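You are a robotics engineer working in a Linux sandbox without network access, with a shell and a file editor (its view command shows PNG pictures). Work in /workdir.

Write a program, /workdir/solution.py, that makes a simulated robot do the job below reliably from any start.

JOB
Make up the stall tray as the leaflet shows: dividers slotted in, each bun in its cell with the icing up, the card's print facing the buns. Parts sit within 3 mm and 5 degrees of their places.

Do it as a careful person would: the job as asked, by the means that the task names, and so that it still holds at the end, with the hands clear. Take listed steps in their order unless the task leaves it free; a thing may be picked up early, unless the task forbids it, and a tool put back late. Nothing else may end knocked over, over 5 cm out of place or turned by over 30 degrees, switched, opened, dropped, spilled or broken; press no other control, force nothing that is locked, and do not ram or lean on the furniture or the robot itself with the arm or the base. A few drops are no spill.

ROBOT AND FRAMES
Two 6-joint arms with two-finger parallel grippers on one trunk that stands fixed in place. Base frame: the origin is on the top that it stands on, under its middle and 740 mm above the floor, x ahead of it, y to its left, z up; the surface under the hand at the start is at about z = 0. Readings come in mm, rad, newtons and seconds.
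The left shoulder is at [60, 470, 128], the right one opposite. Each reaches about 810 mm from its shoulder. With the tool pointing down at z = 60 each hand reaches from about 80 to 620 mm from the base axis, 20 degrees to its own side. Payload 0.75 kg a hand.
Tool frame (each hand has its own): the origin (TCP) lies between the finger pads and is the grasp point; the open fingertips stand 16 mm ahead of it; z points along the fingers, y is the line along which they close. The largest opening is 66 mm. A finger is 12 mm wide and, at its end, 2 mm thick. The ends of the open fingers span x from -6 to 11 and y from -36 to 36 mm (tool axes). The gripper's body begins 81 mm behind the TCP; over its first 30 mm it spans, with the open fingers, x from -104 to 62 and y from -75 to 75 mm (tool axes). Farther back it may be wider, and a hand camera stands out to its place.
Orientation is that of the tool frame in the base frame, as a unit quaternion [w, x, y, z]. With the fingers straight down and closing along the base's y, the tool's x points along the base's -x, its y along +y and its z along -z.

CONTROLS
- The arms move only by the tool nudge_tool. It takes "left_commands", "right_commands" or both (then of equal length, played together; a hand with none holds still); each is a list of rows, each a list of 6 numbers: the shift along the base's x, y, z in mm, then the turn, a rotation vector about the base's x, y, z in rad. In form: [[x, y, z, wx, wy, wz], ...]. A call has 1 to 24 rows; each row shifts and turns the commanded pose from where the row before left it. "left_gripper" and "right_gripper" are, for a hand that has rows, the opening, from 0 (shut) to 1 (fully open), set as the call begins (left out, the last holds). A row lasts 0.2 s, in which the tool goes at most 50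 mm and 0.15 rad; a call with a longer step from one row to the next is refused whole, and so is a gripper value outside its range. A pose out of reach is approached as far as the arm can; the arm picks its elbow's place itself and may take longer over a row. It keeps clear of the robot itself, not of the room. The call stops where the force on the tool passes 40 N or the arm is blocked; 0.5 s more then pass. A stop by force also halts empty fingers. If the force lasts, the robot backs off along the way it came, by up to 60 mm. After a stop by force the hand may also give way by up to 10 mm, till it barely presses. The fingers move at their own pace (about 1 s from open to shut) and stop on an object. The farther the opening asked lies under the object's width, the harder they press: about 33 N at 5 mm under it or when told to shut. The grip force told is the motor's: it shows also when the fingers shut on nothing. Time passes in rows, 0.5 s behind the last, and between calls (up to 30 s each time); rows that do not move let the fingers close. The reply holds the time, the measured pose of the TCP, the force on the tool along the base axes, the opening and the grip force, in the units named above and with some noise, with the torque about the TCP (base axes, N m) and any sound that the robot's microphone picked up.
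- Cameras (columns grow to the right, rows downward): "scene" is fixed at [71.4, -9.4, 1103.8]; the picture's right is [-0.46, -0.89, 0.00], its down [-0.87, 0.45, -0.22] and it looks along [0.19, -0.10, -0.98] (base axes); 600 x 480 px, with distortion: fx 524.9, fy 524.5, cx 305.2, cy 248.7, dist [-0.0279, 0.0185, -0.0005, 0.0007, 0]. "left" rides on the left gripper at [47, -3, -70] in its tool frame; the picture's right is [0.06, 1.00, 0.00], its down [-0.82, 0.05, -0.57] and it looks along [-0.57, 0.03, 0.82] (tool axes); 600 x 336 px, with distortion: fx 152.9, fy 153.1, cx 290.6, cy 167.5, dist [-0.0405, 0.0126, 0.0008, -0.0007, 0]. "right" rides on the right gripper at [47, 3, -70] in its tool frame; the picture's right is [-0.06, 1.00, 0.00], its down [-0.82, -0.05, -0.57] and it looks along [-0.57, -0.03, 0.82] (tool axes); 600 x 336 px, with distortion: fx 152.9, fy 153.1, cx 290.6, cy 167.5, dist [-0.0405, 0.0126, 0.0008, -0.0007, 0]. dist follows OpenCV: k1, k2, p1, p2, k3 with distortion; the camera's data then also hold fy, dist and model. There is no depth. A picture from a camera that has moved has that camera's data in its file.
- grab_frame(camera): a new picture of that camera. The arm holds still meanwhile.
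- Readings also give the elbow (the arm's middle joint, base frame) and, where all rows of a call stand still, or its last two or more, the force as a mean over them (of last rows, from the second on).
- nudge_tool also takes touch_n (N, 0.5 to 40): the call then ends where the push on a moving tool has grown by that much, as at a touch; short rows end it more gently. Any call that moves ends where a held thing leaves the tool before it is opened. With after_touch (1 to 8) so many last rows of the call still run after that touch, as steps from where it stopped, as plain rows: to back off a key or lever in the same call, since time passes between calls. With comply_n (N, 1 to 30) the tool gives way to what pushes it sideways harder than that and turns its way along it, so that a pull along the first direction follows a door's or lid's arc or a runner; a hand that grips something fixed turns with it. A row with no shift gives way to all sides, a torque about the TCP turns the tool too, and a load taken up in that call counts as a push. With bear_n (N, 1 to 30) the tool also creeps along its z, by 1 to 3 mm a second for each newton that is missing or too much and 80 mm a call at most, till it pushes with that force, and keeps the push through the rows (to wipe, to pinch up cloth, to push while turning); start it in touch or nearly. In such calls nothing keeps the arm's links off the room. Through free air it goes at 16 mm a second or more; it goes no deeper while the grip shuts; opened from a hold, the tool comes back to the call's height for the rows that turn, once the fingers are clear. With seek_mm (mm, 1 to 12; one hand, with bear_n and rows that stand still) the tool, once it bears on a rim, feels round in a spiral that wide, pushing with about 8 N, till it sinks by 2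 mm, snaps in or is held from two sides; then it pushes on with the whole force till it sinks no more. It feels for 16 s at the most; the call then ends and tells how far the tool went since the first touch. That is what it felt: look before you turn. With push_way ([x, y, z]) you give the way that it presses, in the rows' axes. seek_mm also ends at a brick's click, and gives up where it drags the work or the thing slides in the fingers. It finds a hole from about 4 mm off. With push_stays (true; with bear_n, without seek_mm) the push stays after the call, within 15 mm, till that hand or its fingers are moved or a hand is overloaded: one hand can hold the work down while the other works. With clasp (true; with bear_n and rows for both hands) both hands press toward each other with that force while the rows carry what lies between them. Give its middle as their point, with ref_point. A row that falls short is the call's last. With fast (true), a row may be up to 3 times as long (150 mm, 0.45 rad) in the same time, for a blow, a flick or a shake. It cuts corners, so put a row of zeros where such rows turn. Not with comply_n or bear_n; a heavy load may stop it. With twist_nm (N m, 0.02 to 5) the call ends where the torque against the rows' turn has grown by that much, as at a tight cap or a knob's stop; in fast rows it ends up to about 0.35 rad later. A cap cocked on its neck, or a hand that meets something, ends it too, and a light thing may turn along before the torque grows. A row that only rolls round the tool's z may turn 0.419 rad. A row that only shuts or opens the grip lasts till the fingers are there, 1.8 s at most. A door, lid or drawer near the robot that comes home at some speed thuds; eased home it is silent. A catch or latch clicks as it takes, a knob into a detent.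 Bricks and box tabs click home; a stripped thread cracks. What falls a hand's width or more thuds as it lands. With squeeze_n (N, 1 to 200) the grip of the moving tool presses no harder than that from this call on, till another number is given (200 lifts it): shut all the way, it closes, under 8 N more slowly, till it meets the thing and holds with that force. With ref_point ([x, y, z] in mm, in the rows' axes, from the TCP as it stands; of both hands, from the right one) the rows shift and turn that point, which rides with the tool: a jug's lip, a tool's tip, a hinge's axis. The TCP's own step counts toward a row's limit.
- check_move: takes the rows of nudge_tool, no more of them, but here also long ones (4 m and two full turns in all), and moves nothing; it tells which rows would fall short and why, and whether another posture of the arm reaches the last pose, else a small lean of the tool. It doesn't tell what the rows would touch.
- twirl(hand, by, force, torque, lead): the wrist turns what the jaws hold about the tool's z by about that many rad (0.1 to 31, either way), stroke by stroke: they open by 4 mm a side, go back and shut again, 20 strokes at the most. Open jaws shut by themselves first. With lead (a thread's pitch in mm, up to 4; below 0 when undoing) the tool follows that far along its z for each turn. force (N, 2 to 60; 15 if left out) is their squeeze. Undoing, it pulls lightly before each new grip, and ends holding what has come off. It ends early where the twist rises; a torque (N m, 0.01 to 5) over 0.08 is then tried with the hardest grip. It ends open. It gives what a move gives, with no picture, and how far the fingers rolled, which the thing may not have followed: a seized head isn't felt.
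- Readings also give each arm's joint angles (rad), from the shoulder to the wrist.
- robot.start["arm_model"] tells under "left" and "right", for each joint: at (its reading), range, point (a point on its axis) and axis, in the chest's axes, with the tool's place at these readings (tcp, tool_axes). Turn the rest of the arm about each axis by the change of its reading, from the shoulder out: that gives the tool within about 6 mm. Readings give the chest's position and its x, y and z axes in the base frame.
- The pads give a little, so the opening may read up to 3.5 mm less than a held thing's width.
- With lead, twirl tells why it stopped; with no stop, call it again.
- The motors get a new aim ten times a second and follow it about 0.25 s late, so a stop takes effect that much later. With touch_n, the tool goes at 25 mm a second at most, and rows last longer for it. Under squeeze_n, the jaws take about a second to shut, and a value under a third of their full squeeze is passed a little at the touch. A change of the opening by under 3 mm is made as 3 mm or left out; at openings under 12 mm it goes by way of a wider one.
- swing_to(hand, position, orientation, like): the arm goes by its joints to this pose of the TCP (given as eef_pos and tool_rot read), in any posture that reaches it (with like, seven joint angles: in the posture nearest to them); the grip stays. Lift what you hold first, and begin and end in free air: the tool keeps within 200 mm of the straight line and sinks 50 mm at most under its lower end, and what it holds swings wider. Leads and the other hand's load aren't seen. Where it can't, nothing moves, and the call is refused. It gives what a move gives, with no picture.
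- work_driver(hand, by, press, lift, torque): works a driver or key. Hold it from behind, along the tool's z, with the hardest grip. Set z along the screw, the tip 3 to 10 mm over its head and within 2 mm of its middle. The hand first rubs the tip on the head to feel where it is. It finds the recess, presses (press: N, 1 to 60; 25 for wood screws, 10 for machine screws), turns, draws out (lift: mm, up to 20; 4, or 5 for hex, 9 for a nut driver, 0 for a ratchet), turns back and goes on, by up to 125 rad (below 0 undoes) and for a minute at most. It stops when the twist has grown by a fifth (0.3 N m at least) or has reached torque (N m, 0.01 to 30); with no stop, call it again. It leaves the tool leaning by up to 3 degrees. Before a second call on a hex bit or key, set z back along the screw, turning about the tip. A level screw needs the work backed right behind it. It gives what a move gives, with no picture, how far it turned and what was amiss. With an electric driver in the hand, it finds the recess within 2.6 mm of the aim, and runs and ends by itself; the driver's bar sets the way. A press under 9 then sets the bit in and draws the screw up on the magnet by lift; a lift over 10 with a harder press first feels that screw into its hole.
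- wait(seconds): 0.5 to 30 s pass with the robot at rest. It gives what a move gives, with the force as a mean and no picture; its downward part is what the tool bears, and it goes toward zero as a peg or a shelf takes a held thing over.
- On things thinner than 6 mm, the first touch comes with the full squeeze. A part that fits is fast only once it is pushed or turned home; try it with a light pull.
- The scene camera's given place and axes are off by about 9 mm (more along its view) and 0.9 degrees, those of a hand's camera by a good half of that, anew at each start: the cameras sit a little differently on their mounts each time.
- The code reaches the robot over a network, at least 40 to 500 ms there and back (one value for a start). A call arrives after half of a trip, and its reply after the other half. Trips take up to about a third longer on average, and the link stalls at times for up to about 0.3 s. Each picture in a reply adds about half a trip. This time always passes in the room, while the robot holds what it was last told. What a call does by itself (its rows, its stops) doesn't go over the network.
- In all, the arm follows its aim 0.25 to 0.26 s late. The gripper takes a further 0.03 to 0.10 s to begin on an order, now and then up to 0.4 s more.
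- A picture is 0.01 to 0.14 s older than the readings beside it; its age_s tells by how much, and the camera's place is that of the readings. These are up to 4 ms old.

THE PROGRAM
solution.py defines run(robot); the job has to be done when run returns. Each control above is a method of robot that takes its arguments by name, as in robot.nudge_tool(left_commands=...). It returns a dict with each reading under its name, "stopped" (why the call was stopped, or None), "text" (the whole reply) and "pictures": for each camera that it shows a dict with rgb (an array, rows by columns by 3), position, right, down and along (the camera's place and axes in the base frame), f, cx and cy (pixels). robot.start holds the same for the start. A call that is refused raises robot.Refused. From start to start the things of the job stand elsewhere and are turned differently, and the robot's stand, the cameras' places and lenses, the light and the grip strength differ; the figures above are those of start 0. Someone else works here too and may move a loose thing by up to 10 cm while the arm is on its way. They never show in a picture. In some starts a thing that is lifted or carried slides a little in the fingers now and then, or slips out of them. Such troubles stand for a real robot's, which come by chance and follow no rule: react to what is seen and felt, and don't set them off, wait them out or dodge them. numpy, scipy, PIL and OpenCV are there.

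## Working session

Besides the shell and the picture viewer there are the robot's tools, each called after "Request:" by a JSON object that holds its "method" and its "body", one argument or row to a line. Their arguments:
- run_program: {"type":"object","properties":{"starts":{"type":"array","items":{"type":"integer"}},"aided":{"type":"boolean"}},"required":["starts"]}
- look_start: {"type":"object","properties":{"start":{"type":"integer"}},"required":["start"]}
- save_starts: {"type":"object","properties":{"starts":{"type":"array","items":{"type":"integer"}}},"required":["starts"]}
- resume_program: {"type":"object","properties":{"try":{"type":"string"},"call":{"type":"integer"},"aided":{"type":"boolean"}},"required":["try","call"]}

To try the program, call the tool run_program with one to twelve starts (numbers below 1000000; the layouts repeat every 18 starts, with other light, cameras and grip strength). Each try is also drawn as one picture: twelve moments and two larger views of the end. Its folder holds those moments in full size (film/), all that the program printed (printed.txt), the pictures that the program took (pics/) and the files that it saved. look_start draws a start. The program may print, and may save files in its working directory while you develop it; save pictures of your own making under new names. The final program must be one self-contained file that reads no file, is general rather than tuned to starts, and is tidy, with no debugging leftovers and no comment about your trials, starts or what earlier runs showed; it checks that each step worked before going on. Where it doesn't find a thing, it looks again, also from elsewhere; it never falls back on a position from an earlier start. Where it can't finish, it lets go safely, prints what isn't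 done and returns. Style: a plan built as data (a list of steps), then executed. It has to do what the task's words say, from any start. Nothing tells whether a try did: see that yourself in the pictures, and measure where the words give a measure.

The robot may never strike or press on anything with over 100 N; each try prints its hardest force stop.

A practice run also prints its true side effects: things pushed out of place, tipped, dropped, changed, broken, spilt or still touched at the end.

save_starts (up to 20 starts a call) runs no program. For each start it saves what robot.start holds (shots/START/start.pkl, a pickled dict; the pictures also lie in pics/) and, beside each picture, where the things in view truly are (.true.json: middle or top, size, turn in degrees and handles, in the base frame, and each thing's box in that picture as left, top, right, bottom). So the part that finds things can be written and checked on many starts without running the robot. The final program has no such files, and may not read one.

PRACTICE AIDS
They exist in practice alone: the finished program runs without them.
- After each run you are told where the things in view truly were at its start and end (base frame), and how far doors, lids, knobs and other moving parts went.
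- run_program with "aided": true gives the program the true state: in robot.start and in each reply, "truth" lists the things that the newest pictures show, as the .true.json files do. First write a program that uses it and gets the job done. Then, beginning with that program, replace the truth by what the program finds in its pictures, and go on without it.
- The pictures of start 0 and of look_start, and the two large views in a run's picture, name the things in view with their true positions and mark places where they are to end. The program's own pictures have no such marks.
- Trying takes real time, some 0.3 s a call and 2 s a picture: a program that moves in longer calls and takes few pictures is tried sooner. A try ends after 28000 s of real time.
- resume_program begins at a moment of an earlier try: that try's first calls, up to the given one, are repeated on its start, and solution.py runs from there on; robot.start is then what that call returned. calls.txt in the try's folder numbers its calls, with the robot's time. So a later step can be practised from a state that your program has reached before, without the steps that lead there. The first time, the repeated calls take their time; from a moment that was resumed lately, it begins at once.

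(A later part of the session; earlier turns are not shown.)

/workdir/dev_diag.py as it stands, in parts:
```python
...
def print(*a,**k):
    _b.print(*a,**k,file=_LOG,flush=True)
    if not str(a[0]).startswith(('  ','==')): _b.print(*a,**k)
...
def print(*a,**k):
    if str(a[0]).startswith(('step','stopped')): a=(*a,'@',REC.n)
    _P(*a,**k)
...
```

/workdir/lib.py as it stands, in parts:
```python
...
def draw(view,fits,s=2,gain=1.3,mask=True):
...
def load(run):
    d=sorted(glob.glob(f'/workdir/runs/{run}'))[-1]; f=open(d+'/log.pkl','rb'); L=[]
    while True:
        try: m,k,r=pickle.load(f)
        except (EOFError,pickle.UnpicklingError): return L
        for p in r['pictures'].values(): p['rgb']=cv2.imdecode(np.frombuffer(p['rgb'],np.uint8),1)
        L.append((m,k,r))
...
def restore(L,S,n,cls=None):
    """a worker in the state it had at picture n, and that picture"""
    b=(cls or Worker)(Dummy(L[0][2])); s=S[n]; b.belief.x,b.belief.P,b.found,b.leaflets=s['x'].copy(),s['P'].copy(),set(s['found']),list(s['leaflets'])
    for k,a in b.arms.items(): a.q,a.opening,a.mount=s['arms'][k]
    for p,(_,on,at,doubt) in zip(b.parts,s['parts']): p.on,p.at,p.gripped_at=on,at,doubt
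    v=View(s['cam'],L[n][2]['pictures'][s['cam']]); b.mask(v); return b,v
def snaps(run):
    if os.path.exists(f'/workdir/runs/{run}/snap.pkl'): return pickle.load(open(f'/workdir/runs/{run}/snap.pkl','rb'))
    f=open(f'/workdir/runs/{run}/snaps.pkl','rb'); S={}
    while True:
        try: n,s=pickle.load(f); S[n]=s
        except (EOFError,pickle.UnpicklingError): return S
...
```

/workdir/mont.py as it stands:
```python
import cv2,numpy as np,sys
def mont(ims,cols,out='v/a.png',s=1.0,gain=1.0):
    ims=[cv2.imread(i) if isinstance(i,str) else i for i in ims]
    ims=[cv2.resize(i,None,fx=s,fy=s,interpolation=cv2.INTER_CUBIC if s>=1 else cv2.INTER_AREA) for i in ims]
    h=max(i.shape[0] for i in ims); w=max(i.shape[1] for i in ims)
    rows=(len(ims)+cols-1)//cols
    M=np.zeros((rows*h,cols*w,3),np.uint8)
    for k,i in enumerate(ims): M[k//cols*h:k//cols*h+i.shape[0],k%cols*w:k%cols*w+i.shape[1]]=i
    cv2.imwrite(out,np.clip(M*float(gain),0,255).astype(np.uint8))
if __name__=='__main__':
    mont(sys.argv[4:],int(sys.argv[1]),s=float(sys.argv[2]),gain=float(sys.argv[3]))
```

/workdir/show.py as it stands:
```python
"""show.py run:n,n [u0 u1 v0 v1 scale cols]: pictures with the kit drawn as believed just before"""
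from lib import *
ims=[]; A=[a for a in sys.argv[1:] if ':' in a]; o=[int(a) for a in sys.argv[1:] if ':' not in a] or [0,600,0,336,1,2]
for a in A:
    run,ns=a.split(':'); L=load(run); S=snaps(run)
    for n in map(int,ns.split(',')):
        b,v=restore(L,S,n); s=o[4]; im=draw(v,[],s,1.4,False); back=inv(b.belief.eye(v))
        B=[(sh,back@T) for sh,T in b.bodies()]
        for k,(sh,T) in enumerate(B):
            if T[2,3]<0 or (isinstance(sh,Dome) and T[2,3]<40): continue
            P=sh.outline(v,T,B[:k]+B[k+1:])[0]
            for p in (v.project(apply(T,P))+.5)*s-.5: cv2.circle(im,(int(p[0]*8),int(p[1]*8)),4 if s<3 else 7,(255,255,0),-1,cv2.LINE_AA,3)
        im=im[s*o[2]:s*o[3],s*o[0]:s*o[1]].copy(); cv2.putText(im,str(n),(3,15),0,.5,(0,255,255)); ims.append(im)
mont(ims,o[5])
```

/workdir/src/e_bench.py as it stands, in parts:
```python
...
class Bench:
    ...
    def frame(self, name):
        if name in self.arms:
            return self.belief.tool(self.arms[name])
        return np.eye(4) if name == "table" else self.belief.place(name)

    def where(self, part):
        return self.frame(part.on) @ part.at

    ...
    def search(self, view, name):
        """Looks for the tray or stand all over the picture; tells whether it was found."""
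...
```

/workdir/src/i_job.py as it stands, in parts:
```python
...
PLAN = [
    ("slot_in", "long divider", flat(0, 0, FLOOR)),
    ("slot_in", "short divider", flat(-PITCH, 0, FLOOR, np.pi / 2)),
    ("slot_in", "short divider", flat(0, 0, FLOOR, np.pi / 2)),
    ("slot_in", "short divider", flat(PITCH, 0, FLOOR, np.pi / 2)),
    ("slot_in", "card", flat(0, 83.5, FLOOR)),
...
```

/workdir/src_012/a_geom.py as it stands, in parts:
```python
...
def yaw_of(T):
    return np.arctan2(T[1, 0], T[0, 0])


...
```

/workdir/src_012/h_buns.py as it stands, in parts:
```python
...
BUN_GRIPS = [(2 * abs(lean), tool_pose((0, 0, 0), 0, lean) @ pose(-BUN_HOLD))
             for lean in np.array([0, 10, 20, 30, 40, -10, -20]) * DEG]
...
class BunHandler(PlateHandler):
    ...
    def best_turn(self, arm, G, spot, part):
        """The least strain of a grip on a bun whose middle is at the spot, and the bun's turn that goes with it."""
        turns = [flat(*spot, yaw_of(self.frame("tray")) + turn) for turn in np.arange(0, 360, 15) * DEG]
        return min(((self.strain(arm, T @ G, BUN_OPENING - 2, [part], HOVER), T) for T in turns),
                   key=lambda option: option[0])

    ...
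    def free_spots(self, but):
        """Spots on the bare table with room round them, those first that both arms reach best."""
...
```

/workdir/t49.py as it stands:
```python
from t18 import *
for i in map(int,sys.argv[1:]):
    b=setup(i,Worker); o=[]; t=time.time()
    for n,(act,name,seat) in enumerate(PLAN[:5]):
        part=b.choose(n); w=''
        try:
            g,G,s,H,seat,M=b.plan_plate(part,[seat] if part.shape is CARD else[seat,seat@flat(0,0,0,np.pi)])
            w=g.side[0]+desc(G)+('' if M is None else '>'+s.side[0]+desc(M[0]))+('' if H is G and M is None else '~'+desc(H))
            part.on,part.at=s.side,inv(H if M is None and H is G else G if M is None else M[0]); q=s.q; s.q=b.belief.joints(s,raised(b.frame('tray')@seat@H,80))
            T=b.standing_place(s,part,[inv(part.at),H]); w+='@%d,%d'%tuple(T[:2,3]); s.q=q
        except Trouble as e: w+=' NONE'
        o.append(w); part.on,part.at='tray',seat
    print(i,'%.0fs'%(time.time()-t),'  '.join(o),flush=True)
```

View /workdir/v/a.png

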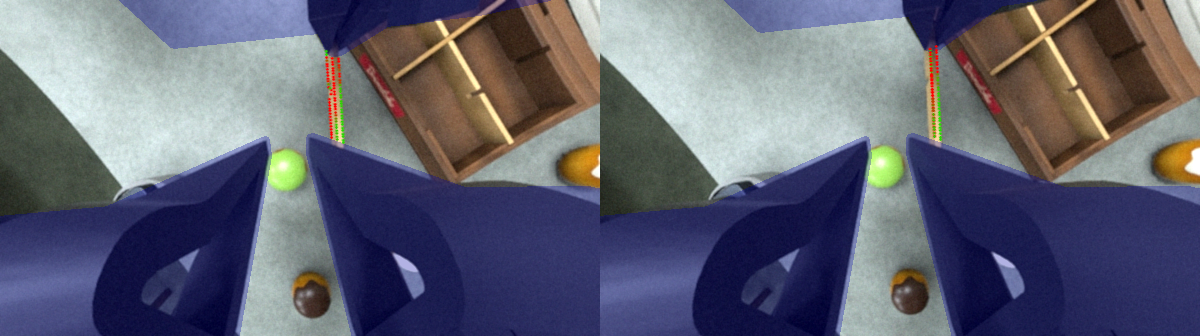

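```bash
cd /workdir && cat > t52.py <<'E'
from lib import *
L=load('013_start8'); S=snaps('013_start8'); n=max(k for k in S if k<=307)
b,v=restore(L,S,n); b.to_clutter=np.full(b.charted.shape,200.)
for p in b.parts: print(p.name,p.on,None if p.at is None else b.where(p)[:3,3])
print([ (T[:3,3],yaw_of(T)) for T in b.leaflets]); print([(t['name'],t['centre'],t['yaw']) for t in S[n]['truth'] if 'bun' not in t['name'] and 'div' not in t['name']])
goal=(b.frame('tray')@PLAN[8][2])[:3,3]; print(goal)
for part in [p for p in b.parts if p.name=='chocolate bun']:
  for arm in b.arms.values():
    for c,G in BUN_GRIPS: print(arm.side,round(c,1),'take %.1f'%b.best_turn(arm,G,b.where(part)[:3,3],part)[0],'set %.1f'%b.best_turn(arm,G,goal,part)[0],end=' | ')
    print()
print(b.free_spots([part]))
mont([draw(v,[],2,1.2)],1)
E
python t52.py
```

```text
long divider tray [367.71 -18.29   6.  ]
card tray [451.2 -19.5   6. ]
short divider tray [366.67 -90.28   6.  ]
short divider tray [367.71 -18.29   6.  ]
short divider tray [368.75  53.7    6.  ]
strawberry bun tray [405.46  89.18  25.02]
strawberry bun table [ 248.19 -405.84   19.21]
vanilla bun table [ 131.63 -246.75   16.49]
vanilla bun tray [402.87  16.42  24.98]
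pandan bun table [ 516.58 -311.91   20.41]
pandan bun tray [402.53 -55.46  25.03]
chocolate bun table [173.75 -32.76  20.69]
chocolate bun table [ 272.91 -299.55    7.36]
[(array([482.66, 761.5 ,  13.12]), np.float64(-0.010741828498228082))]
[('wooden stall tray', [373.0, -20.0, 14.0], -91.0), ('stall card', [449.0, -23.0, 41.0], -91.0), ('piston', [325.0, 525.0, 44.0], -90.0), ('rod guide', [250.0, 520.0, 8.0], -90.0)]
[ 402.14 -126.8    25.  ]
left 0.0 take 0.0 set inf | left 0.3 take 0.0 set inf | left 0.7 take 0.0 set inf | left 1.0 take 0.0 set inf | left 1.4 take 0.6 set inf | left 0.3 take 0.2 set inf | left 0.7 take 0.3 set inf | 
right 0.0 take 0.0 set 1.4 | right 0.3 take 0.0 set 1.3 | right 0.7 take 0.0 set 1.1 | right 1.0 take 0.1 set 1.3 | right 1.4 take 0.5 set inf | right 0.3 take 0.0 set 1.5 | right 0.7 take 0.0 set 1.8 | 
left 0.0 take inf set inf | left 0.3 take inf set inf | left 0.7 take inf set inf | left 1.0 take inf set inf | left 1.4 take inf set inf | left 0.3 take inf set inf | left 0.7 take inf set inf | 
right 0.0 take inf set 1.4 | right 0.3 take inf set 1.3 | right 0.7 take inf set 1.1 | right 1.0 take inf set 1.3 | right 1.4 take inf set inf | right 0.3 take inf set 1.5 | right 0.7 take inf set 1.8 | 
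[array([125.,  65.,  19.]), array([185.,  65.,  19.]), array([230.,  35.,  19.]), array([ 110., -115.,   19.]), array([ 170., -130.,   19.]), array([230.,  95.,  19.]), array([ 215., -160.,   19.]), array([155., 110.,  19.])]
```

View /workdir/v/a.png

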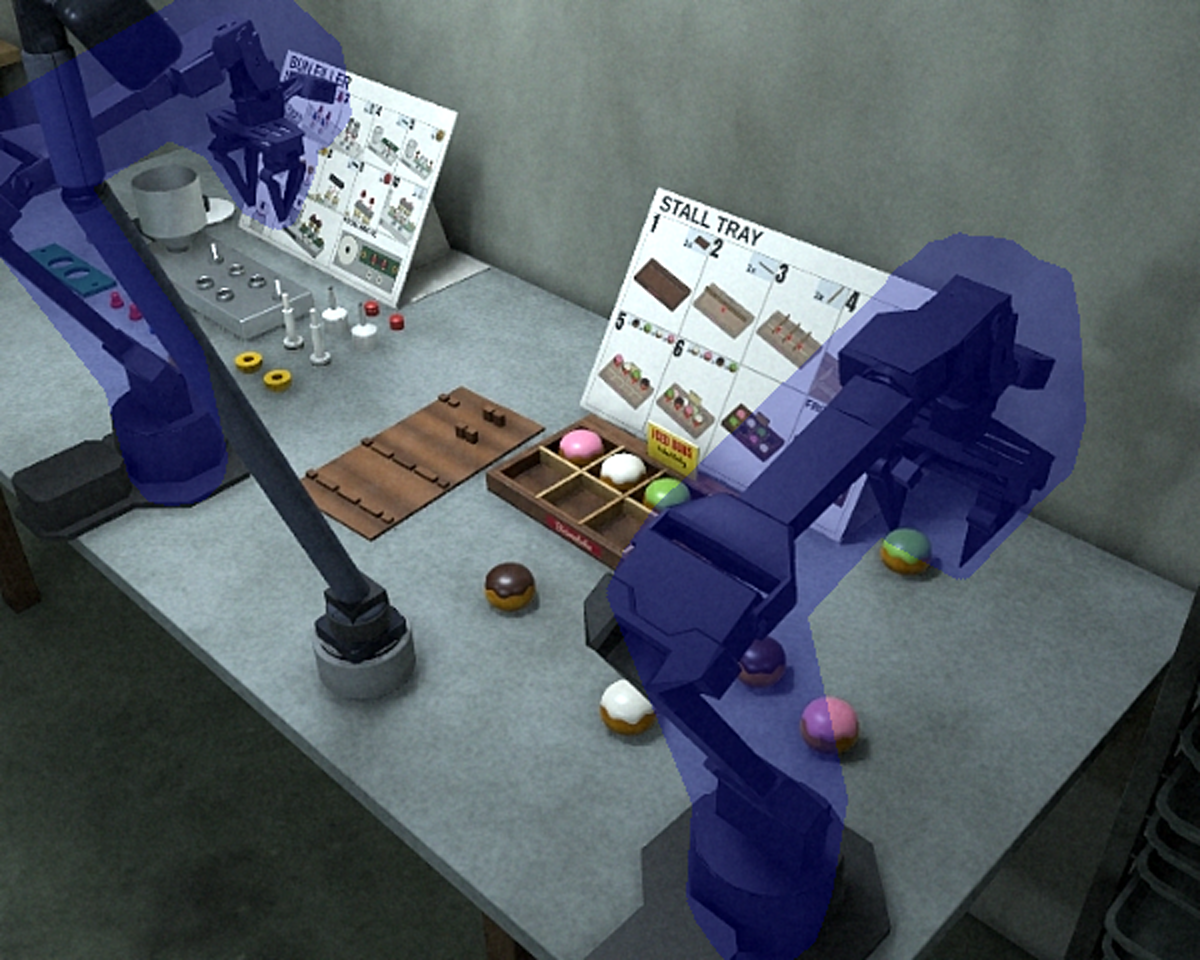

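```bash
cd /workdir && cat > t53.py <<'E'
import re,glob,sys,numpy as np
np.set_printoptions(precision=2,suppress=True,linewidth=190)
R=[]
for pat in sys.argv[1:]:
  for f in sorted(glob.glob(f'runs/{pat}/diag.txt')):
    o=[]
    for l in open(f):
        if l.startswith('== step'): name=l.split()[3]
        m=re.search(r'(\d+) check \[(.*)\] true \[(.*)\]',l)
        if m:
            a,b=[np.array(x.split(),float)[:2] for x in m.groups()[1:]]; R.append((name,a,b)); o.append('%s%.1f/%.1f'%(name[:2],np.linalg.norm(a),np.linalg.norm(b)))
    print(f.split('/')[1],*o)
A=np.array([r[1] for r in R]); B=np.array([r[2] for r in R]); print(len(R),'true sd',B.std(0),'mean',B.mean(0),'meas-true sd',(A-B).std(0),'mean',(A-B).mean(0))
for n in set(r[0] for r in R): print(n,np.array([r[1]-r[2] for r in R if r[0]==n]).std(0))
E
python t53.py '012*' '013*'
```

```text
012_start1
012_start10 st1.6/1.8 va1.4/1.5 pa1.1/1.1 ch0.7/0.7 pa3.1/2.0 pa1.0/0.8 ch0.7/2.3 st0.8/1.3 va0.5/0.7
012_start2
012_start3
012_start5 st0.8/1.2 va0.2/2.0 pa0.1/0.8 ch2.8/3.6 ch2.9/1.9 ch1.0/1.2 pa0.6/0.9 ch0.8/0.7 st0.2/0.5 va0.6/0.7
012_start6
012_start7 st0.8/0.5
012_start9 st0.5/2.0 va0.1/0.8 pa0.5/1.4 ch1.7/2.5 pa1.5/1.6
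013_start1 st0.3/0.5 va1.1/1.3 pa2.4/3.0 pa0.3/1.2 ch1.6/1.8 pa0.4/0.7 ch0.8/1.6 st0.9/0.4 va1.5/0.7
013_start14
013_start2 st0.8/1.0 va1.1/1.0 pa1.2/1.0 ch2.7/2.2 ch1.8/1.0 pa2.1/2.2 pa0.2/0.0 ch1.9/2.2 ch0.5/1.0 st1.6/2.0 va1.5/1.4
013_start3
013_start6
013_start7 st1.0/1.4 va1.2/1.0 pa1.9/2.2 pa0.8/1.0 ch2.3/0.0 ch2.2/1.0 ch1.7/0.0 pa1.7/2.2 ch3.0/1.4 ch0.9/1.0 st1.5/1.4 va0.4/1.4
013_start8 st2.4/2.9 st0.2/0.5 va1.6/1.6 pa1.9/2.0 pa0.9/1.6
013_start9 st1.0/1.4 va0.7/1.8 pa1.1/0.6 ch1.6/0.6 pa1.1/1.3 ch1.5/1.4 st0.7/1.4 va1.0/1.1
70 true sd [1.   1.04] mean [ 0.42 -0.07] meas-true sd [0.68 0.79] mean [0.12 0.07]
vanilla [0.7  0.85]
chocolate [0.9  0.76]
strawberry [0.49 0.75]
pandan [0.45 0.68]
```

```bash
cd /workdir && python t49.py 0 1 2 3 4 5 6 7 8 > o1.txt & cd /workdir && python t49.py 9 10 11 12 13 14 15 16 17 > o2.txt; wait; cat o1.txt o2.txt; cat slips.py | head -30
```

```text
0 5s l++40/+0@180,280  l+-30/+10@110,70  l+-30/+10@110,175  l+-30/+10@110,175  l+-14/+0@215,210
1 5s l++40/+0@495,350  l-+30/+10@495,350  l+-30/+10@110,70  l+-30/+10@110,70  l-+14/+20@145,-35
2 5s l++40/+0@110,175  l+-30/+10@145,140  l+-30/+10@145,140  l+-30/+10@145,140  l+-14/+10@180,105
3 4s l++40/+0@250,105  l+-30/+10@250,70  l+-30/+10@250,35  l+-30/+10@250,35  l+-14/+20@250,140
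4 5s l++40/+0@110,210  l+-30/+10@180,175  l+-30/+10@180,175  l+-30/+10@110,70  l+-14/+10@215,140
5 5s l++40/+0@145,245  l+-30/+10@215,245  l+-30/+10@215,245  l+-30/+10@215,245  l+-14/+0@250,210
6 6s l++40/+0>r+-95/+30~++40/+0@215,-280  l+-30/+20@145,70  l+-30/+10@145,70  l+-30/+10@145,70  l--29/-20>r-+29/+40~-+14/+0@355,-315
7 5s l++40/+0@145,0  l+-30/+10@145,0  l+-30/+10@145,0  l+-30/+10@145,0  l+-14/+10@145,0
8 5s l++40/+0@495,350  l-+30/+10@145,70  l-+30/+10@145,70  l+-30/+30@145,70  l+-14/+30@530,280
9 4s l++40/+0@215,0  l+-30/+10@215,-35  l+-30/+10@215,-35  l++30/+0>r--60/-30~-+30/+10@215,-35  l+-14/+20@215,-35
10 5s l+-40/+30@250,-105  l++30/+0>r--60/-30~-+30/+10@180,-245  l++30/+0>r--60/-30~-+30/+10@180,-245  l++30/+0>r--60/-30~-+30/+10@180,-245  l--29/-20>r-+29/+40~-+14/+0@215,-245
11 5s l++40/+0@110,105  l+-30/+10@250,-35  l+-30/+10@250,-35  l+-30/+20@250,-35  l+-14/+20@250,-35
12 4s l++40/+0@145,70  l+-30/+10@145,140  l+-30/+10@180,35  l+-30/+10@215,-70  l+-14/+10@215,-35
13 4s l++40/+0@110,70  l+-30/+20@145,0  l+-30/+10@145,0  l+-30/+10@145,0  l+-14/+0@145,0
14 5s l++40/-10@320,175  l+-30/+10@250,0  l+-30/+20@250,-35  l++30/+0>r--60/-30~-+30/+10@180,-140  l+-14/+40@285,-105
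15 5s l++40/+0@145,140  l+-30/+10@110,70  l+-30/+10@110,70  l+-30/+10@110,70  l+-14/+0@390,210
16 5s l++40/+0@110,210  l+-30/+10@215,245  l+-30/+10@180,-105  l+-30/+10@180,-105  l+-14/+10@215,210
17 5s l++40/+0@215,105  l+-30/+10@215,35  l+-30/+10@215,-35  l+-30/+20@215,-105  l+-14/+20@215,-35
"""slips.py RUN...: true changes of a held thing's pose in the hand between pictures"""
from lib import *
for run in sys.argv[1:]:
    S=snaps(run); last={}; arms={s:Arm(Dummy(start(0)),s) for s in MOUNTS}
    f=open(f'runs/{run}/log.pkl','rb'); st=pickle.load(f)[2]; arms={s:Arm(Dummy(st),s) for s in MOUNTS}; B=Belief(arms); carries=0
    for n in sorted(S):
        s=S[n]
        for i,(name,on,at,g) in enumerate(s['parts']):
            if on not in arms: last.pop(i,None); continue
            if i not in last or last[i][0]!=on: x=s['x']; carries+=1
            else: x=last[i][4]
            H=B.tool(arms[on],s['arms'][on][0],x); sh={'long divider':LONG,'short divider':SHORT,'card':CARD}.get(name)
            T=H@at; mid=apply(T,sh.bounds.mean(0)) if sh else T[:3,3]
            c=[t for t in s['truth'] if name in t['name'] and 'stand' not in t['name']]
            if not c: continue
            t=min(c,key=lambda t:np.linalg.norm(t['centre']-mid))
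            if np.linalg.norm(t['centre']-mid)>90: continue
            p=apply(inv(H),t['centre'])
            if i in last and last[i][0]==on:
                d=p-last[i][2]
                if np.linalg.norm(d)>6 or abs(t['tilt']-last[i][3])>7 and s['caller']!='lower' or abs(t['tilt']-last[i][3])>12: print(run[4:],last[i][1],'->',n,s['caller'],name,on,'d',d.round(0),'tilt',last[i][3],t['tilt'],'open',s['arms'][on][1])
            last[i]=(on,n,p,t['tilt'],x)
    print(run,'carries',carries)
```

```bash
cd /workdir && python slips.py $(ls runs | grep -E '^01[123]') 2>&1 | cut -c1-160; cat runs/013_start3/diag.txt | cut -c1-220 | sed -n 14,60p
```

```text
start0 19 -> 22 lower long divider left d [-11.   5.   3.] tilt 0 1 open 4.2
start0 50 -> 52 lower short divider left d [-2.  8.  1.] tilt 0 0 open 4.2
start0 66 -> 69 take_stock short divider left d [  2. -10.   0.] tilt 0 9 open 4.2
start0 69 -> 71 lower short divider left d [-12.  -0.   2.] tilt 9 0 open 4.2
start0 92 -> 94 lower short divider left d [-12.  -0.   2.] tilt 0 0 open 4.2
start0 117 -> 119 lower short divider left d [-12.  -1.   1.] tilt 0 1 open 4.2
start0 165 -> 167 set_in_cell strawberry bun right d [-10.   0.   2.] tilt 0 1 open 48.6
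start0 182 -> 184 set_in_cell vanilla bun right d [-3.  6.  2.] tilt 0 1 open 50.1
start0 201 -> 204 set_in_cell pandan bun right d [-13. -10.  -6.] tilt 0 1 open 48.6
011_start0 carries 11
start10 54 -> 58 take_stock short divider left d [ 2. -6. -1.] tilt 4 25 open 4.1
start10 58 -> 60 hand_over short divider left d [-1.  6.  2.] tilt 25 4 open 4.1
start10 70 -> 72 lower short divider right d [-6. -5.  8.] tilt 4 4 open 4.4
start10 83 -> 86 take_stock short divider right d [13.  6. -1.] tilt 3 34 open 4.4
start10 86 -> 88 lower short divider right d [-12.  -6.   1.] tilt 34 1 open 4.4
start10 96 -> 99 take_stock short divider right d [12.  5. -1.] tilt 1 34 open 4.4
start10 99 -> 101 lower short divider right d [-10.  -5.  -0.] tilt 34 6 open 4.4
start10 118 -> 121 take_stock short divider right d [15.  5.  1.] tilt 13 36 open 4.4
011_start10 carries 3
011_start4 carries 6
start6 33 -> 35 lower long divider right d [-1. 12. -1.] tilt 3 1 open 4.1
start6 164 -> 167 lower card right d [-7. -0. -1.] tilt 9 10 open 1.8
start6 170 -> 173 take_stock card right d [-6. -1.  0.] tilt 12 28 open 1.8
start6 173 -> 175 lower card right d [5. 2. 1.] tilt 28 4 open 1.8
start6 192 -> 195 take_stock card right d [-5. -3.  1.] tilt 6 21 open 1.8
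start6 195 -> 197 lower card right d [ 4.  3. -0.] tilt 21 6 open 1.8
start6 215 -> 217 lower card right d [6. 1. 2.] tilt 7 8 open 1.8
start6 230 -> 233 take_stock card right d [-4. -2.  0.] tilt 23 10 open 1.8
start6 233 -> 235 lower card right d [7. 1. 2.] tilt 10 10 open 1.8
start6 235 -> 237 lower card right d [ 1.  0. -0.] tilt 10 26 open 1.8
start6 250 -> 253 take_stock card right d [-5. -2.  1.] tilt 31 14 open 1.8
start6 253 -> 255 lower card right d [ 5.  2. -1.] tilt 14 27 open 1.8
start6 265 -> 268 take_stock card right d [-5. -2.  1.] tilt 31 13 open 1.8
start6 270 -> 272 lower card right d [ 1. -1. -1.] tilt 19 32 open 2.1
start6 288 -> 291 take_stock card right d [-4. -2.  4.] tilt 35 15 open 1.8
start6 293 -> 295 lower card right d [ 1. -0. -0.] tilt 19 34 open 2.1
011_start6 carries 7
start1 49 -> 51 lower short divider left d [ 5. -1. 13.] tilt 0 21 open 4.3
start1 51 -> 53 take_stock short divider left d [ 1. -1. -0.] tilt 21 31 open 4.3
012_start1 carries 2
start10 58 -> 60 lower short divider right d [-7. -6.  5.] tilt 1 1 open 4.4
start10 144 -> 147 hand_over short divider left d [6. 3. 2.] tilt 0 1 open 4.4
start10 232 -> 235 take_stock card right d [-1. -4.  5.] tilt 5 41 open 2.1
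start10 235 -> 237 lower card right d [ 2.  4. -3.] tilt 41 2 open 2.1
start10 255 -> 258 take_stock card right d [-1. -4.  3.] tilt 9 41 open 2.1
start10 258 -> 260 lower card right d [ 2.  4. -3.] tilt 41 3 open 2.1
012_start10 carries 18
012_start2 carries 0
start3 19 -> 21 lower long divider left d [9. 1. 3.] tilt 0 1 open 4.1
start3 75 -> 77 lower short divider left d [13. -0. 19.] tilt 0 30 open 3.9
start3 77 -> 79 take_stock short divider left d [-2. -2.  2.] tilt 30 43 open 3.9
012_start3 carries 3
start5 42 -> 44 lower short divider left d [ 6.  3. -3.] tilt 0 1 open 4.4
start5 70 -> 72 lower short divider left d [ 7.  4. -2.] tilt 0 0 open 4.4
start5 95 -> 97 lower short divider left d [ 7.  4. -4.] tilt 0 0 open 4.4
start5 120 -> 123 lower card left d [11. -3. -3.] tilt 0 0 open 1.9
start5 150 -> 152 take_stock strawberry bun right d [-0.  1. -5.] tilt 0 10 open 50.0
start5 152 -> 154 set_in_cell strawberry bun right d [ 0. -2.  6.] tilt 10 0 open 50.0
start5 274 -> 277 take_stock pandan bun right d [-4.  2.  1.] tilt 0 29 open 50.0
start5 277 -> 279 set_in_cell pandan bun right d [ 1. -0.  0.] tilt 29 0 open 50.0
start5 288 -> 291 take_stock pandan bun right d [-1.  1. -0.] tilt 0 30 open 50.0
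start5 291 -> 293 set_in_cell pandan bun right d [ 1. -1. -0.] tilt 30 0 open 50.0
start5 361 -> 364 take_stock vanilla bun right d [-1. -0.  4.] tilt 0 9 open 49.6
start5 364 -> 366 set_in_cell vanilla bun right d [-4.  1. -3.] tilt 9 0 open 49.6
start5 366 -> 368 take_stock vanilla bun right d [ 5. -1.  3.] tilt 0 10 open 49.6
start5 368 -> 370 set_in_cell vanilla bun right d [-5.  1. -3.] tilt 10 0 open 49.6
start5 370 -> 372 take_stock vanilla bun right d [ 6. -1.  3.] tilt 0 9 open 48.5
start5 372 -> 374 set_in_cell vanilla bun right d [-5.  1. -3.] tilt 9 1 open 48.5
start5 374 -> 376 take_stock vanilla bun right d [ 5. -0.  3.] tilt 1 9 open 48.5
start5 376 -> 378 set_in_cell vanilla bun right d [-5.  0. -3.] tilt 9 1 open 48.5
start5 378 -> 380 take_stock vanilla bun right d [5. 0. 4.] tilt 1 7 open 48.5
start5 380 -> 382 set_in_cell vanilla bun right d [-5.  0. -3.] tilt 7 7 open 48.5
012_start5 carries 15
start6 35 -> 37 lower long divider right d [-0. 10.  0.] tilt 1 1 open 4.1
start6 156 -> 159 take_stock card left d [-1.  4.  3.] tilt 1 30 open 1.8
start6 159 -> 161 hand_over card left d [-1. -4. -2.] tilt 30 1 open 1.8
start6 194 -> 197 take_stock card right d [-6. -2.  1.] tilt 1 40 open 1.8
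start6 197 -> 199 lower card right d [ 6.  2. -1.] tilt 40 1 open 1.8
start6 215 -> 218 take_stock card right d [-7. -1.  2.] tilt 8 44 open 1.8
start6 218 -> 220 lower card right d [10.  1.  1.] tilt 44 4 open 1.8
start6 235 -> 238 take_stock card right d [-7. -2.  2.] tilt 9 52 open 1.8
start6 238 -> 240 lower card right d [ 7.  1. -1.] tilt 52 2 open 1.8
start6 240 -> 243 take_stock card right d [-7. -1.  1.] tilt 2 52 open 1.8
012_start6 carries 7
start7 184 -> 187 take_stock vanilla bun left d [ 1. -0. -1.] tilt 0 10 open 49.5
start7 187 -> 189 set_in_cell vanilla bun left d [-1.  1.  1.] tilt 10 0 open 49.5
start7 189 -> 191 take_stock vanilla bun left d [ 1. -0. -0.] tilt 0 10 open 49.5
start7 191 -> 193 set_in_cell vanilla bun left d [-1.  0. -0.] tilt 10 0 open 49.5
start7 193 -> 195 take_stock vanilla bun left d [ 1. -0.  0.] tilt 0 10 open 49.5
start7 195 -> 197 set_in_cell vanilla bun left d [-1.  0. -0.] tilt 10 0 open 49.5
start7 197 -> 199 take_stock vanilla bun left d [ 0. -0. -0.] tilt 0 10 open 49.5
start7 199 -> 201 set_in_cell vanilla bun left d [-0.  0.  1.] tilt 10 0 open 49.5
start7 201 -> 203 take_stock vanilla bun left d [ 1.  0. -1.] tilt 0 10 open 49.5
start7 203 -> 205 set_in_cell vanilla bun left d [-0. -0. -0.] tilt 10 0 open 49.5
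start7 205 -> 207 take_stock vanilla bun left d [1. 0. 0.] tilt 0 10 open 49.5
start7 207 -> 209 set_in_cell vanilla bun left d [-1. -0.  0.] tilt 10 0 open 49.5
start7 209 -> 211 take_stock vanilla bun left d [ 0. -0. -1.] tilt 0 10 open 49.5
start7 211 -> 213 set_in_cell vanilla bun left d [-0. -1.  0.] tilt 10 0 open 49.5
012_start7 carries 7
012_start9 carries 13
start1 167 -> 171 take_stock card left d [-2. -1. -0.] tilt 1 20 open 2.2
start1 171 -> 181 lift_plate card left d [ 5.  0. -5.] tilt 20 0 open 2.2
start1 228 -> 230 set_down vanilla bun right d [-7.  4.  2.] tilt 0 0 open 49.7
start1 243 -> 246 set_in_cell vanilla bun left d [  3. -10.  -2.] tilt 0 1 open 49.7
start1 269 -> 271 set_in_cell pandan bun right d [-7.  4.  2.] tilt 0 1 open 49.3
start1 380 -> 382 set_down chocolate bun right d [-7.  5.  1.] tilt 0 1 open 49.0
start1 438 -> 441 set_in_cell vanilla bun right d [-10.  -1.  -2.] tilt 0 0 open 49.0
013_start1 carries 17
start14 19 -> 22 lower long divider left d [11. -1.  5.] tilt 0 0 open 4.1
start14 94 -> 98 take_stock short divider left d [-5.  0. -1.] tilt 1 10 open 4.1
start14 98 -> 108 lift_plate short divider left d [6. 0. 1.] tilt 10 0 open 4.1
start14 135 -> 139 hand_over short divider left d [ 7. -3.  0.] tilt 0 0 open 4.1
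start14 142 -> 148 take_stock short divider left d [-8.  3. -0.] tilt 0 0 open 4.1
start14 158 -> 162 hand_over short divider left d [ 8. -2. -1.] tilt 0 1 open 4.1
start14 165 -> 171 take_stock short divider left d [-8.  3.  1.] tilt 1 0 open 4.1
start14 181 -> 185 hand_over short divider left d [ 8. -2. -0.] tilt 0 1 open 4.1
start14 188 -> 194 take_stock short divider left d [-8.  1. -1.] tilt 1 0 open 4.1
start14 204 -> 208 hand_over short divider left d [ 9. -2. -0.] tilt 0 1 open 4.1
start14 211 -> 217 take_stock short divider left d [-9.  4.  1.] tilt 1 0 open 4.1
start14 227 -> 231 hand_over short divider left d [ 9. -1.  0.] tilt 0 1 open 4.1
start14 234 -> 240 take_stock short divider left d [-8.  2. -1.] tilt 1 0 open 4.1
start14 250 -> 254 hand_over short divider left d [ 9. -2.  0.] tilt 0 1 open 4.1
start14 257 -> 263 take_stock short divider left d [-8.  2.  1.] tilt 1 0 open 4.1
start14 273 -> 277 hand_over short divider left d [ 8. -2. -0.] tilt 0 1 open 4.1
start14 280 -> 286 take_stock short divider left d [-8.  3.  3.] tilt 1 0 open 4.1
start14 296 -> 300 hand_over short divider left d [ 8. -2.  0.] tilt 0 1 open 4.1
013_start14 carries 4
start2 19 -> 22 lower long divider left d [  4. -15.  -2.] tilt 0 1 open 4.1
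start2 84 -> 88 lower short divider left d [-18.   9.   3.] tilt 0 0 open 4.1
start2 114 -> 118 lower short divider left d [-18.   7.   3.] tilt 0 0 open 4.1
start2 143 -> 146 lower card left d [11.  4. -2.] tilt 0 0 open 1.7
start2 175 -> 178 set_in_cell strawberry bun right d [-9. 10.  3.] tilt 0 3 open 50.5
start2 335 -> 338 set_in_cell chocolate bun right d [-5.  2. -3.] tilt 0 1 open 49.3
013_start2 carries 16
start3 19 -> 22 lower long divider left d [10.  1.  3.] tilt 0 1 open 4.1
start3 75 -> 79 take_stock short divider left d [ 1. -2. -0.] tilt 7 15 open 3.9
013_start3 carries 2
013_start6 carries 2
013_start7 carries 17
013_start8 carries 11
013_start9 carries 14
     34 stage 0 [-1.7  0.4 -0.6 23.  36.2] -> [-2.3 -1.4 -1.1 16.6 31.1]
     35 seen [ 2.54  1.33 42.39] tilt 4.0 true-seen [-0.9 -0.4  0.6] tilt 4 [-0.3 -2.  -3. ]
     37 stage 1 [-3.3 -1.1 -1.7 15.4 35.4] -> [ 1.1 -0.2 -0.5 14.2 18.4]
     38 seen [ 0.83  0.71 30.56] tilt 0.8 true-seen [-1.2 -0.7  3.4] tilt 2 [ 0.7 -4.9 -4.5]
     39 stage 2 [-0.7 -0.7 -0.6 15.4 11.7] -> [-0.5 -2.2 -2.   0.4  1.1]
     40 seen [ 1.11  0.66 18.6 ] tilt 0.6 true-seen [-1.4 -0.7  3.4] tilt 2 [ 0.7 -4.4 -4.6]
     44 spot long divider lost [-0.24  0.24  2.97 -0.21  0.16 -0.03]
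== step 2 short divider stand t 104.9 call 44
     44 plan left +-30/+10 None left +-30/+10
     46 spot short divider stand [ 0.34 -0.1   0.04 -0.06  0.   -0.06]
     48 spot short divider stand [-0.04 -0.17 -0.05 -0.39  0.02  0.01]
     52 took left open 3.9 slip [-3.52  0.33 -2.26  0.08  6.99 -0.21]
     55 seen [-73.32  -0.08 130.16] tilt 0.6 true-seen [ 0.   1.6 -6.2] tilt 5 [-3.9 -4.4  7.6]
     57 seen [-71.58   1.55  68.98] tilt 5.5 true-seen [-0.6  2.  -5. ] tilt 10 [-3.9 -4.7  7.7]
     59 seen [-71.35  -0.57  48.56] tilt 5.3 true-seen [ 0.1  2.1 -5.6] tilt 10 [-4.  -4.4  7.6]
     61 settle [ 0.6 -0.7 -0.7]
     62 stage 0 [-2.7 -0.7 -0.7 25.3 39.9] -> [-2.7 -0.   0.9 15.7 31.1]
     63 seen [-72.17   2.05  40.33] tilt 5.2 true-seen [-0.   1.5 -5.3] tilt 11 [-3.3 -4.4  8.2]
     65 stage 1 [-3.  -0.1  0.4 16.6 30.1] -> [ 1.2  0.3  0.6 15.2 19. ]
     66 seen [-71.53  -3.56  33.35] tilt 3.3 true-seen [ 0.2  3.  -5.3] tilt 7 [-5.5 -5.   6.5]
     68 stage 1 [ 2.9 -0.5 -0.4 12.  20.7] -> [ 0.9  0.8  0.7 15.9 19.7]
     69 seen [-72.08   2.14  37.1 ] tilt 1.2 true-seen [-0.2  0.4 -6.1] tilt 7 [-1.9 -3.1  6.8]
     70 settle [ 0.1  0.4 -2. ]
     71 stage 0 [-2.3  0.4 -0.2 24.1 38.5] -> [-1.6  0.9  1.6 17.  32.1]
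     72 seen [-72.33  -0.1   41.09] tilt 5.9 true-seen [-0.9  1.6 -6.1] tilt 11 [-2.6 -3.1  6.6]
     74 stage 1 [-1.   0.1  0.5 16.6 31.7] -> [ 1.1 -0.2  0.3 15.1 18.4]
     75 seen [-71.71  -3.84  32.68] tilt 3.2 true-seen [-0.6  3.4 -5.7] tilt 7 [-4.9 -3.6  4.9]
step 2: the short divider does not go into its slots @ 75
== step 2 short divider left t 187.4 call 79
     79 plan left +-30/+10 None left +-30/+10
  !! call 83 stopped in row 17 (left hand): the force on the tool passed its limit at 40 N (the readings are from after the stop); the commanded pose is now the measured one ["left joints allow a turn about the tool's z 
step 2: the left arm was stopped: stopped in row 17 (left hand): the force on the tool passed its limit at 40 N (the readings are from after the stop); the commanded pose is now the measured one @ 84
== step 2 short divider left t 216.5 call 89
     89 plan left +-30/+10 None left +-30/+10
  !! call 93 stopped in row 15 (left hand): the force on the tool passed its limit at 40 N (the readings are from after the stop); the commanded pose is now the measured one ["left joints allow a turn about the tool's z 
step 2: the left arm was stopped: stopped in row 15 (left hand): the force on the tool passed its limit at 40 N (the readings are from after the stop); the commanded pose is now the measured one @ 94
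== step 2 short divider left t 246.8 call 99
     99 plan left +-30/+10 None left +-30/+10
  !! call 103 stopped in row 16 (left hand): the force on the tool passed its limit at 40 N (the readings are from after the stop); the commanded pose is now the measured one ["left joints allow a turn about the tool's z
step 2: the left arm was stopped: stopped in row 16 (left hand): the force on the tool passed its limit at 40 N (the readings are from after the stop); the commanded pose is now the measured one @ 104
== step 2 short divider left t 275.8 call 109
     109 plan left +-30/+10 None left +-30/+10
  !! call 113 stopped in row 14 (left hand): the force on the tool passed its limit at 40 N (the readings are from after the stop); the commanded pose is now the measured one ["left joints allow a turn about the tool's z
step 2: the left arm was stopped: stopped in row 14 (left hand): the force on the tool passed its limit at 40 N (the readings are from after the stop); the commanded pose is now the measured one @ 114
== step 2 short divider left t 306.0 call 119
     119 plan left +-30/+10 None left +-30/+10
  !! call 123 stopped in row 16 (left hand): the force on the tool passed its limit at 40 N (the readings are from after the stop); the commanded pose is now the measured one ["left joints allow a turn about the tool's z
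```

```bash
cd /workdir && cat t43.py; python show.py 013_start3:19,38,52,55 220 380 0 336 3 4
```

```text
"""t43.py run:n,n ... strips with estimate (green, top) and truth (cyan, bottom), odds (red)"""
from t41 import *
want={(a.split(':')[0],int(n)) for a in sys.argv[1:] for n in a.split(':')[1].split(',')}
C=sets('pl1.pkl','pl2.pkl'); ims=[]
for q in C:
    if not any((q['run'],p['n']) in want for p in q['pics']): continue
    sh=SH[q['k']]; part=Part('p',sh,q['pics'][0]['cam'],q['at0']); part.gripped_at=q['at0']
    me=type('B',(),{'arms':{part.on:type('A',(),{'mount':q['mount'],'opening':np.ptp(part.shape.bounds[:,1])-1})}})()
    for p in q['pics'][:9]:
        g=part.gripped_at; v=p['v']
        try: PlateHandler.track(me,v,part,JOLTED if p['jolt'] else CARRIED)
        except Exception as e: print(e); break
        if (q['run'],p['n']) not in want: continue
        T=Fit(v,sh,inv(q['mount'])@g,PINCH_DOUBT,None,NEAR[1:]).T; S=Strip(v,sh,T); eye=S.eye; R=Strip.RAYS
        ways=np.c_[np.sin(R),0*R,-np.cos(R)]; d=sh.cast(eye,ways)[0]; hit=np.isfinite(d); P=eye+ways*np.interp(R,R[hit],d[hit])[:,None]
        im=np.clip(v.colours(v.project(apply(T,P+np.linspace(-9,9,70)[:,None,None]*EY)))[...,::-1]*1.5,0,255).astype(np.uint8)
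        im=np.vstack([im,np.zeros((50,1700,3),np.uint8)])
        od=np.diff(S.area,prepend=0)/S.AREA; cv2.polylines(im,[np.c_[np.arange(1700),95-6*od].astype(np.int32)],False,(0,0,255))
        for k,c in enumerate(((255,0,255),(0,255,255))):
            for u in np.flatnonzero(S.marks[k]>2): im[int(119-5*np.log1p(S.marks[k][u])):,u]=c
        for at,c,sl in ((g,(255,255,255),slice(0,6)),(part.at,(0,255,0),slice(6,20)),(None if p['true'] is None else true_at(q,p,q['at0']),(255,255,0),slice(56,70))):
            if at is None: continue
            M=inv(g)@at; Cn=apply(M,S.corners); op=sh.cast(apply(inv(M),eye)*[1,0,1],S.corners-apply(inv(M),eye)*[1,0,1])[0]>.995
            for cc in Cn[op]:
                u=int(np.clip((np.arctan2(cc[0]-eye[0],eye[2]-cc[2])-R[0])/Strip.STEP,0,1699)); im[sl,u]=c
        if eye[0]>0: im=im[:,::-1].copy()
        im=im[:,500:].copy(); cv2.putText(im,'%s %d %s'%(q['run'],p['n'],(untwist(inv(g)@part.at)[[0,2,4]]*[1,1,57]).round(1)),(3,35),0,.45,(0,255,255)); ims.append(im)
mont(ims,1)
```

View /workdir/v/a.png

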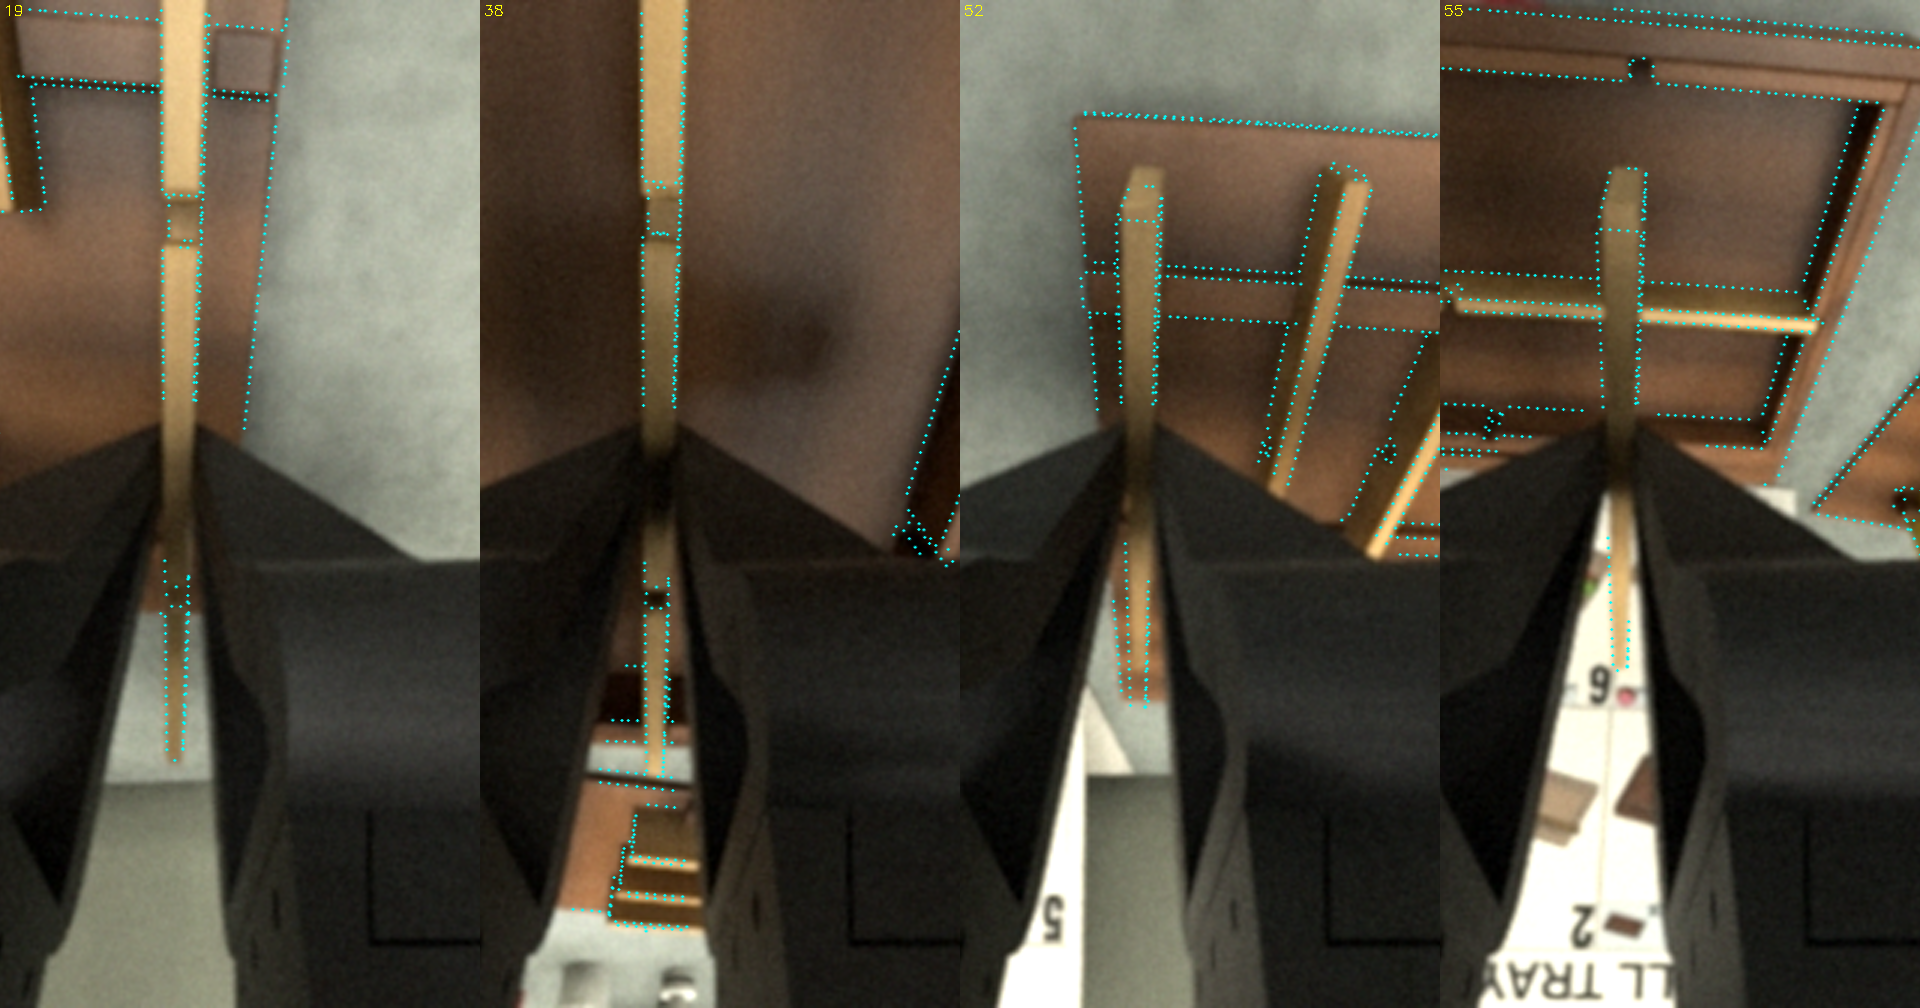

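```bash
cd /workdir && cat moves.py; python moves.py $(ls runs | grep -E '^013') 2>&1 | cut -c1-170 | head -30; grep -h JUDGE runs/013_*/diag.txt | cut -c1-150
```

```text
"""moves.py RUN...: things whose true place changes by over 4 mm while no hand is believed to hold or take them"""
from lib import *
for run in sys.argv[1:]:
    S=snaps(run); known={}; 
    for n in sorted(S):
        held=[p[0] for p in S[n]['parts'] if p[1] in('left','right')]
        for t in S[n]['truth']:
            if not any(k in t['name'] for k in('tray','stand','bun','leaflet')): continue
            c=np.array(t['centre']); K=known.setdefault(t['name'],[])
            d=[np.linalg.norm(k[1]-c) for k in K]
            if d and min(d)<4: K[np.argmin(d)]=(n,c) if 'bun' not in t['name'] else (n,K[np.argmin(d)][1]); continue
            if 'bun' in t['name']:
                if c[2]<23 and len(K)>=2 and t['name'] not in held or (t['tilt']>15 and t['name'] not in held): print(run[4:],n,S[n]['caller'],t['name'],c,'tilt',t['tilt'],'before',[(k[0],k[1][:2].tolist()) for k in K[:2]])
                if c[2]<23 or t['tilt']>15: K.append((n,c))
            else:
                if K: print(run[4:],t['name'],K[0],'->',n,S[n]['caller'],c)
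                K[:]=[(n,c)]
start1 wooden stall tray (67, array([356.,  31.,  14.])) -> 71 lower [376.  33.  14.]
start1 237 take_bun vanilla bun [121.   0.  19.] tilt 0 before [(237, [208.0, -442.0]), (224, [481.0, -301.0])]
start1 257 take_bun pandan bun [ 289. -294.   19.] tilt 0 before [(257, [391.0, -255.0]), (254, [261.0, -228.0])]
start1 343 take_bun pandan bun [121.   3.  19.] tilt 0 before [(265, [391.0, -255.0]), (254, [261.0, -228.0])]
start1 388 take_bun chocolate bun [119.   0.  19.] tilt 0 before [(313, [142.0, -205.0]), (376, [336.0, -476.0])]
start2 276 take_bun pandan bun [ 397. -379.   19.] tilt 0 before [(215, [243.0, -257.0]), (274, [324.0, -415.0])]
JUDGE True lo1.1 sh0.4 sh0.4 sh0.6 ca1.1 st0.5 va1.3 pa1.2 ch1.0 pa0.7 ch1.6 st0.4 va0.7
JUDGE False lo1.0 sh0.3 sh1.3 sh71.1 ca326.7 st387.6 va275.9 pa277.1 ch360.0 pa238.9 ch355.3 st231.9 va160.0
JUDGE True lo1.0 sh0.0 sh1.0/1 sh1.0 ca0.5 st0.0 va1.0 pa1.0 ch1.4 pa0.0 ch1.0 st2.0 va1.4
JUDGE False lo0.3 sh226.7 sh296.9 sh367.9 ca265.5 st355.9 va312.5 pa334.5 ch304.8 pa469.1 ch236.3 st198.6 va185.8
JUDGE False lo206.1 sh193.0 sh211.6 sh250.3 ca390.1 st231.2 va320.0 pa175.3 ch275.4 pa309.8 ch390.4 st331.9 va386.3
JUDGE True lo1.0 sh0.0 sh1.0 sh1.0 ca0.5 st0.0 va1.0 pa1.0 ch1.0 pa2.2 ch1.0 st1.4 va1.4
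JUDGE False lo1.0 sh0.8 sh1.0 sh1.2 ca1.8 st0.5 va1.6 pa1.6 ch216.0 pa162.2 ch163.9 st160.6 va159.8
JUDGE True lo0.6 sh0.6 sh0.6 sh0.9 ca0.4 st1.4 va0.8 pa0.4 ch1.5 pa1.1 ch0.9 st0.1 va1.1
```

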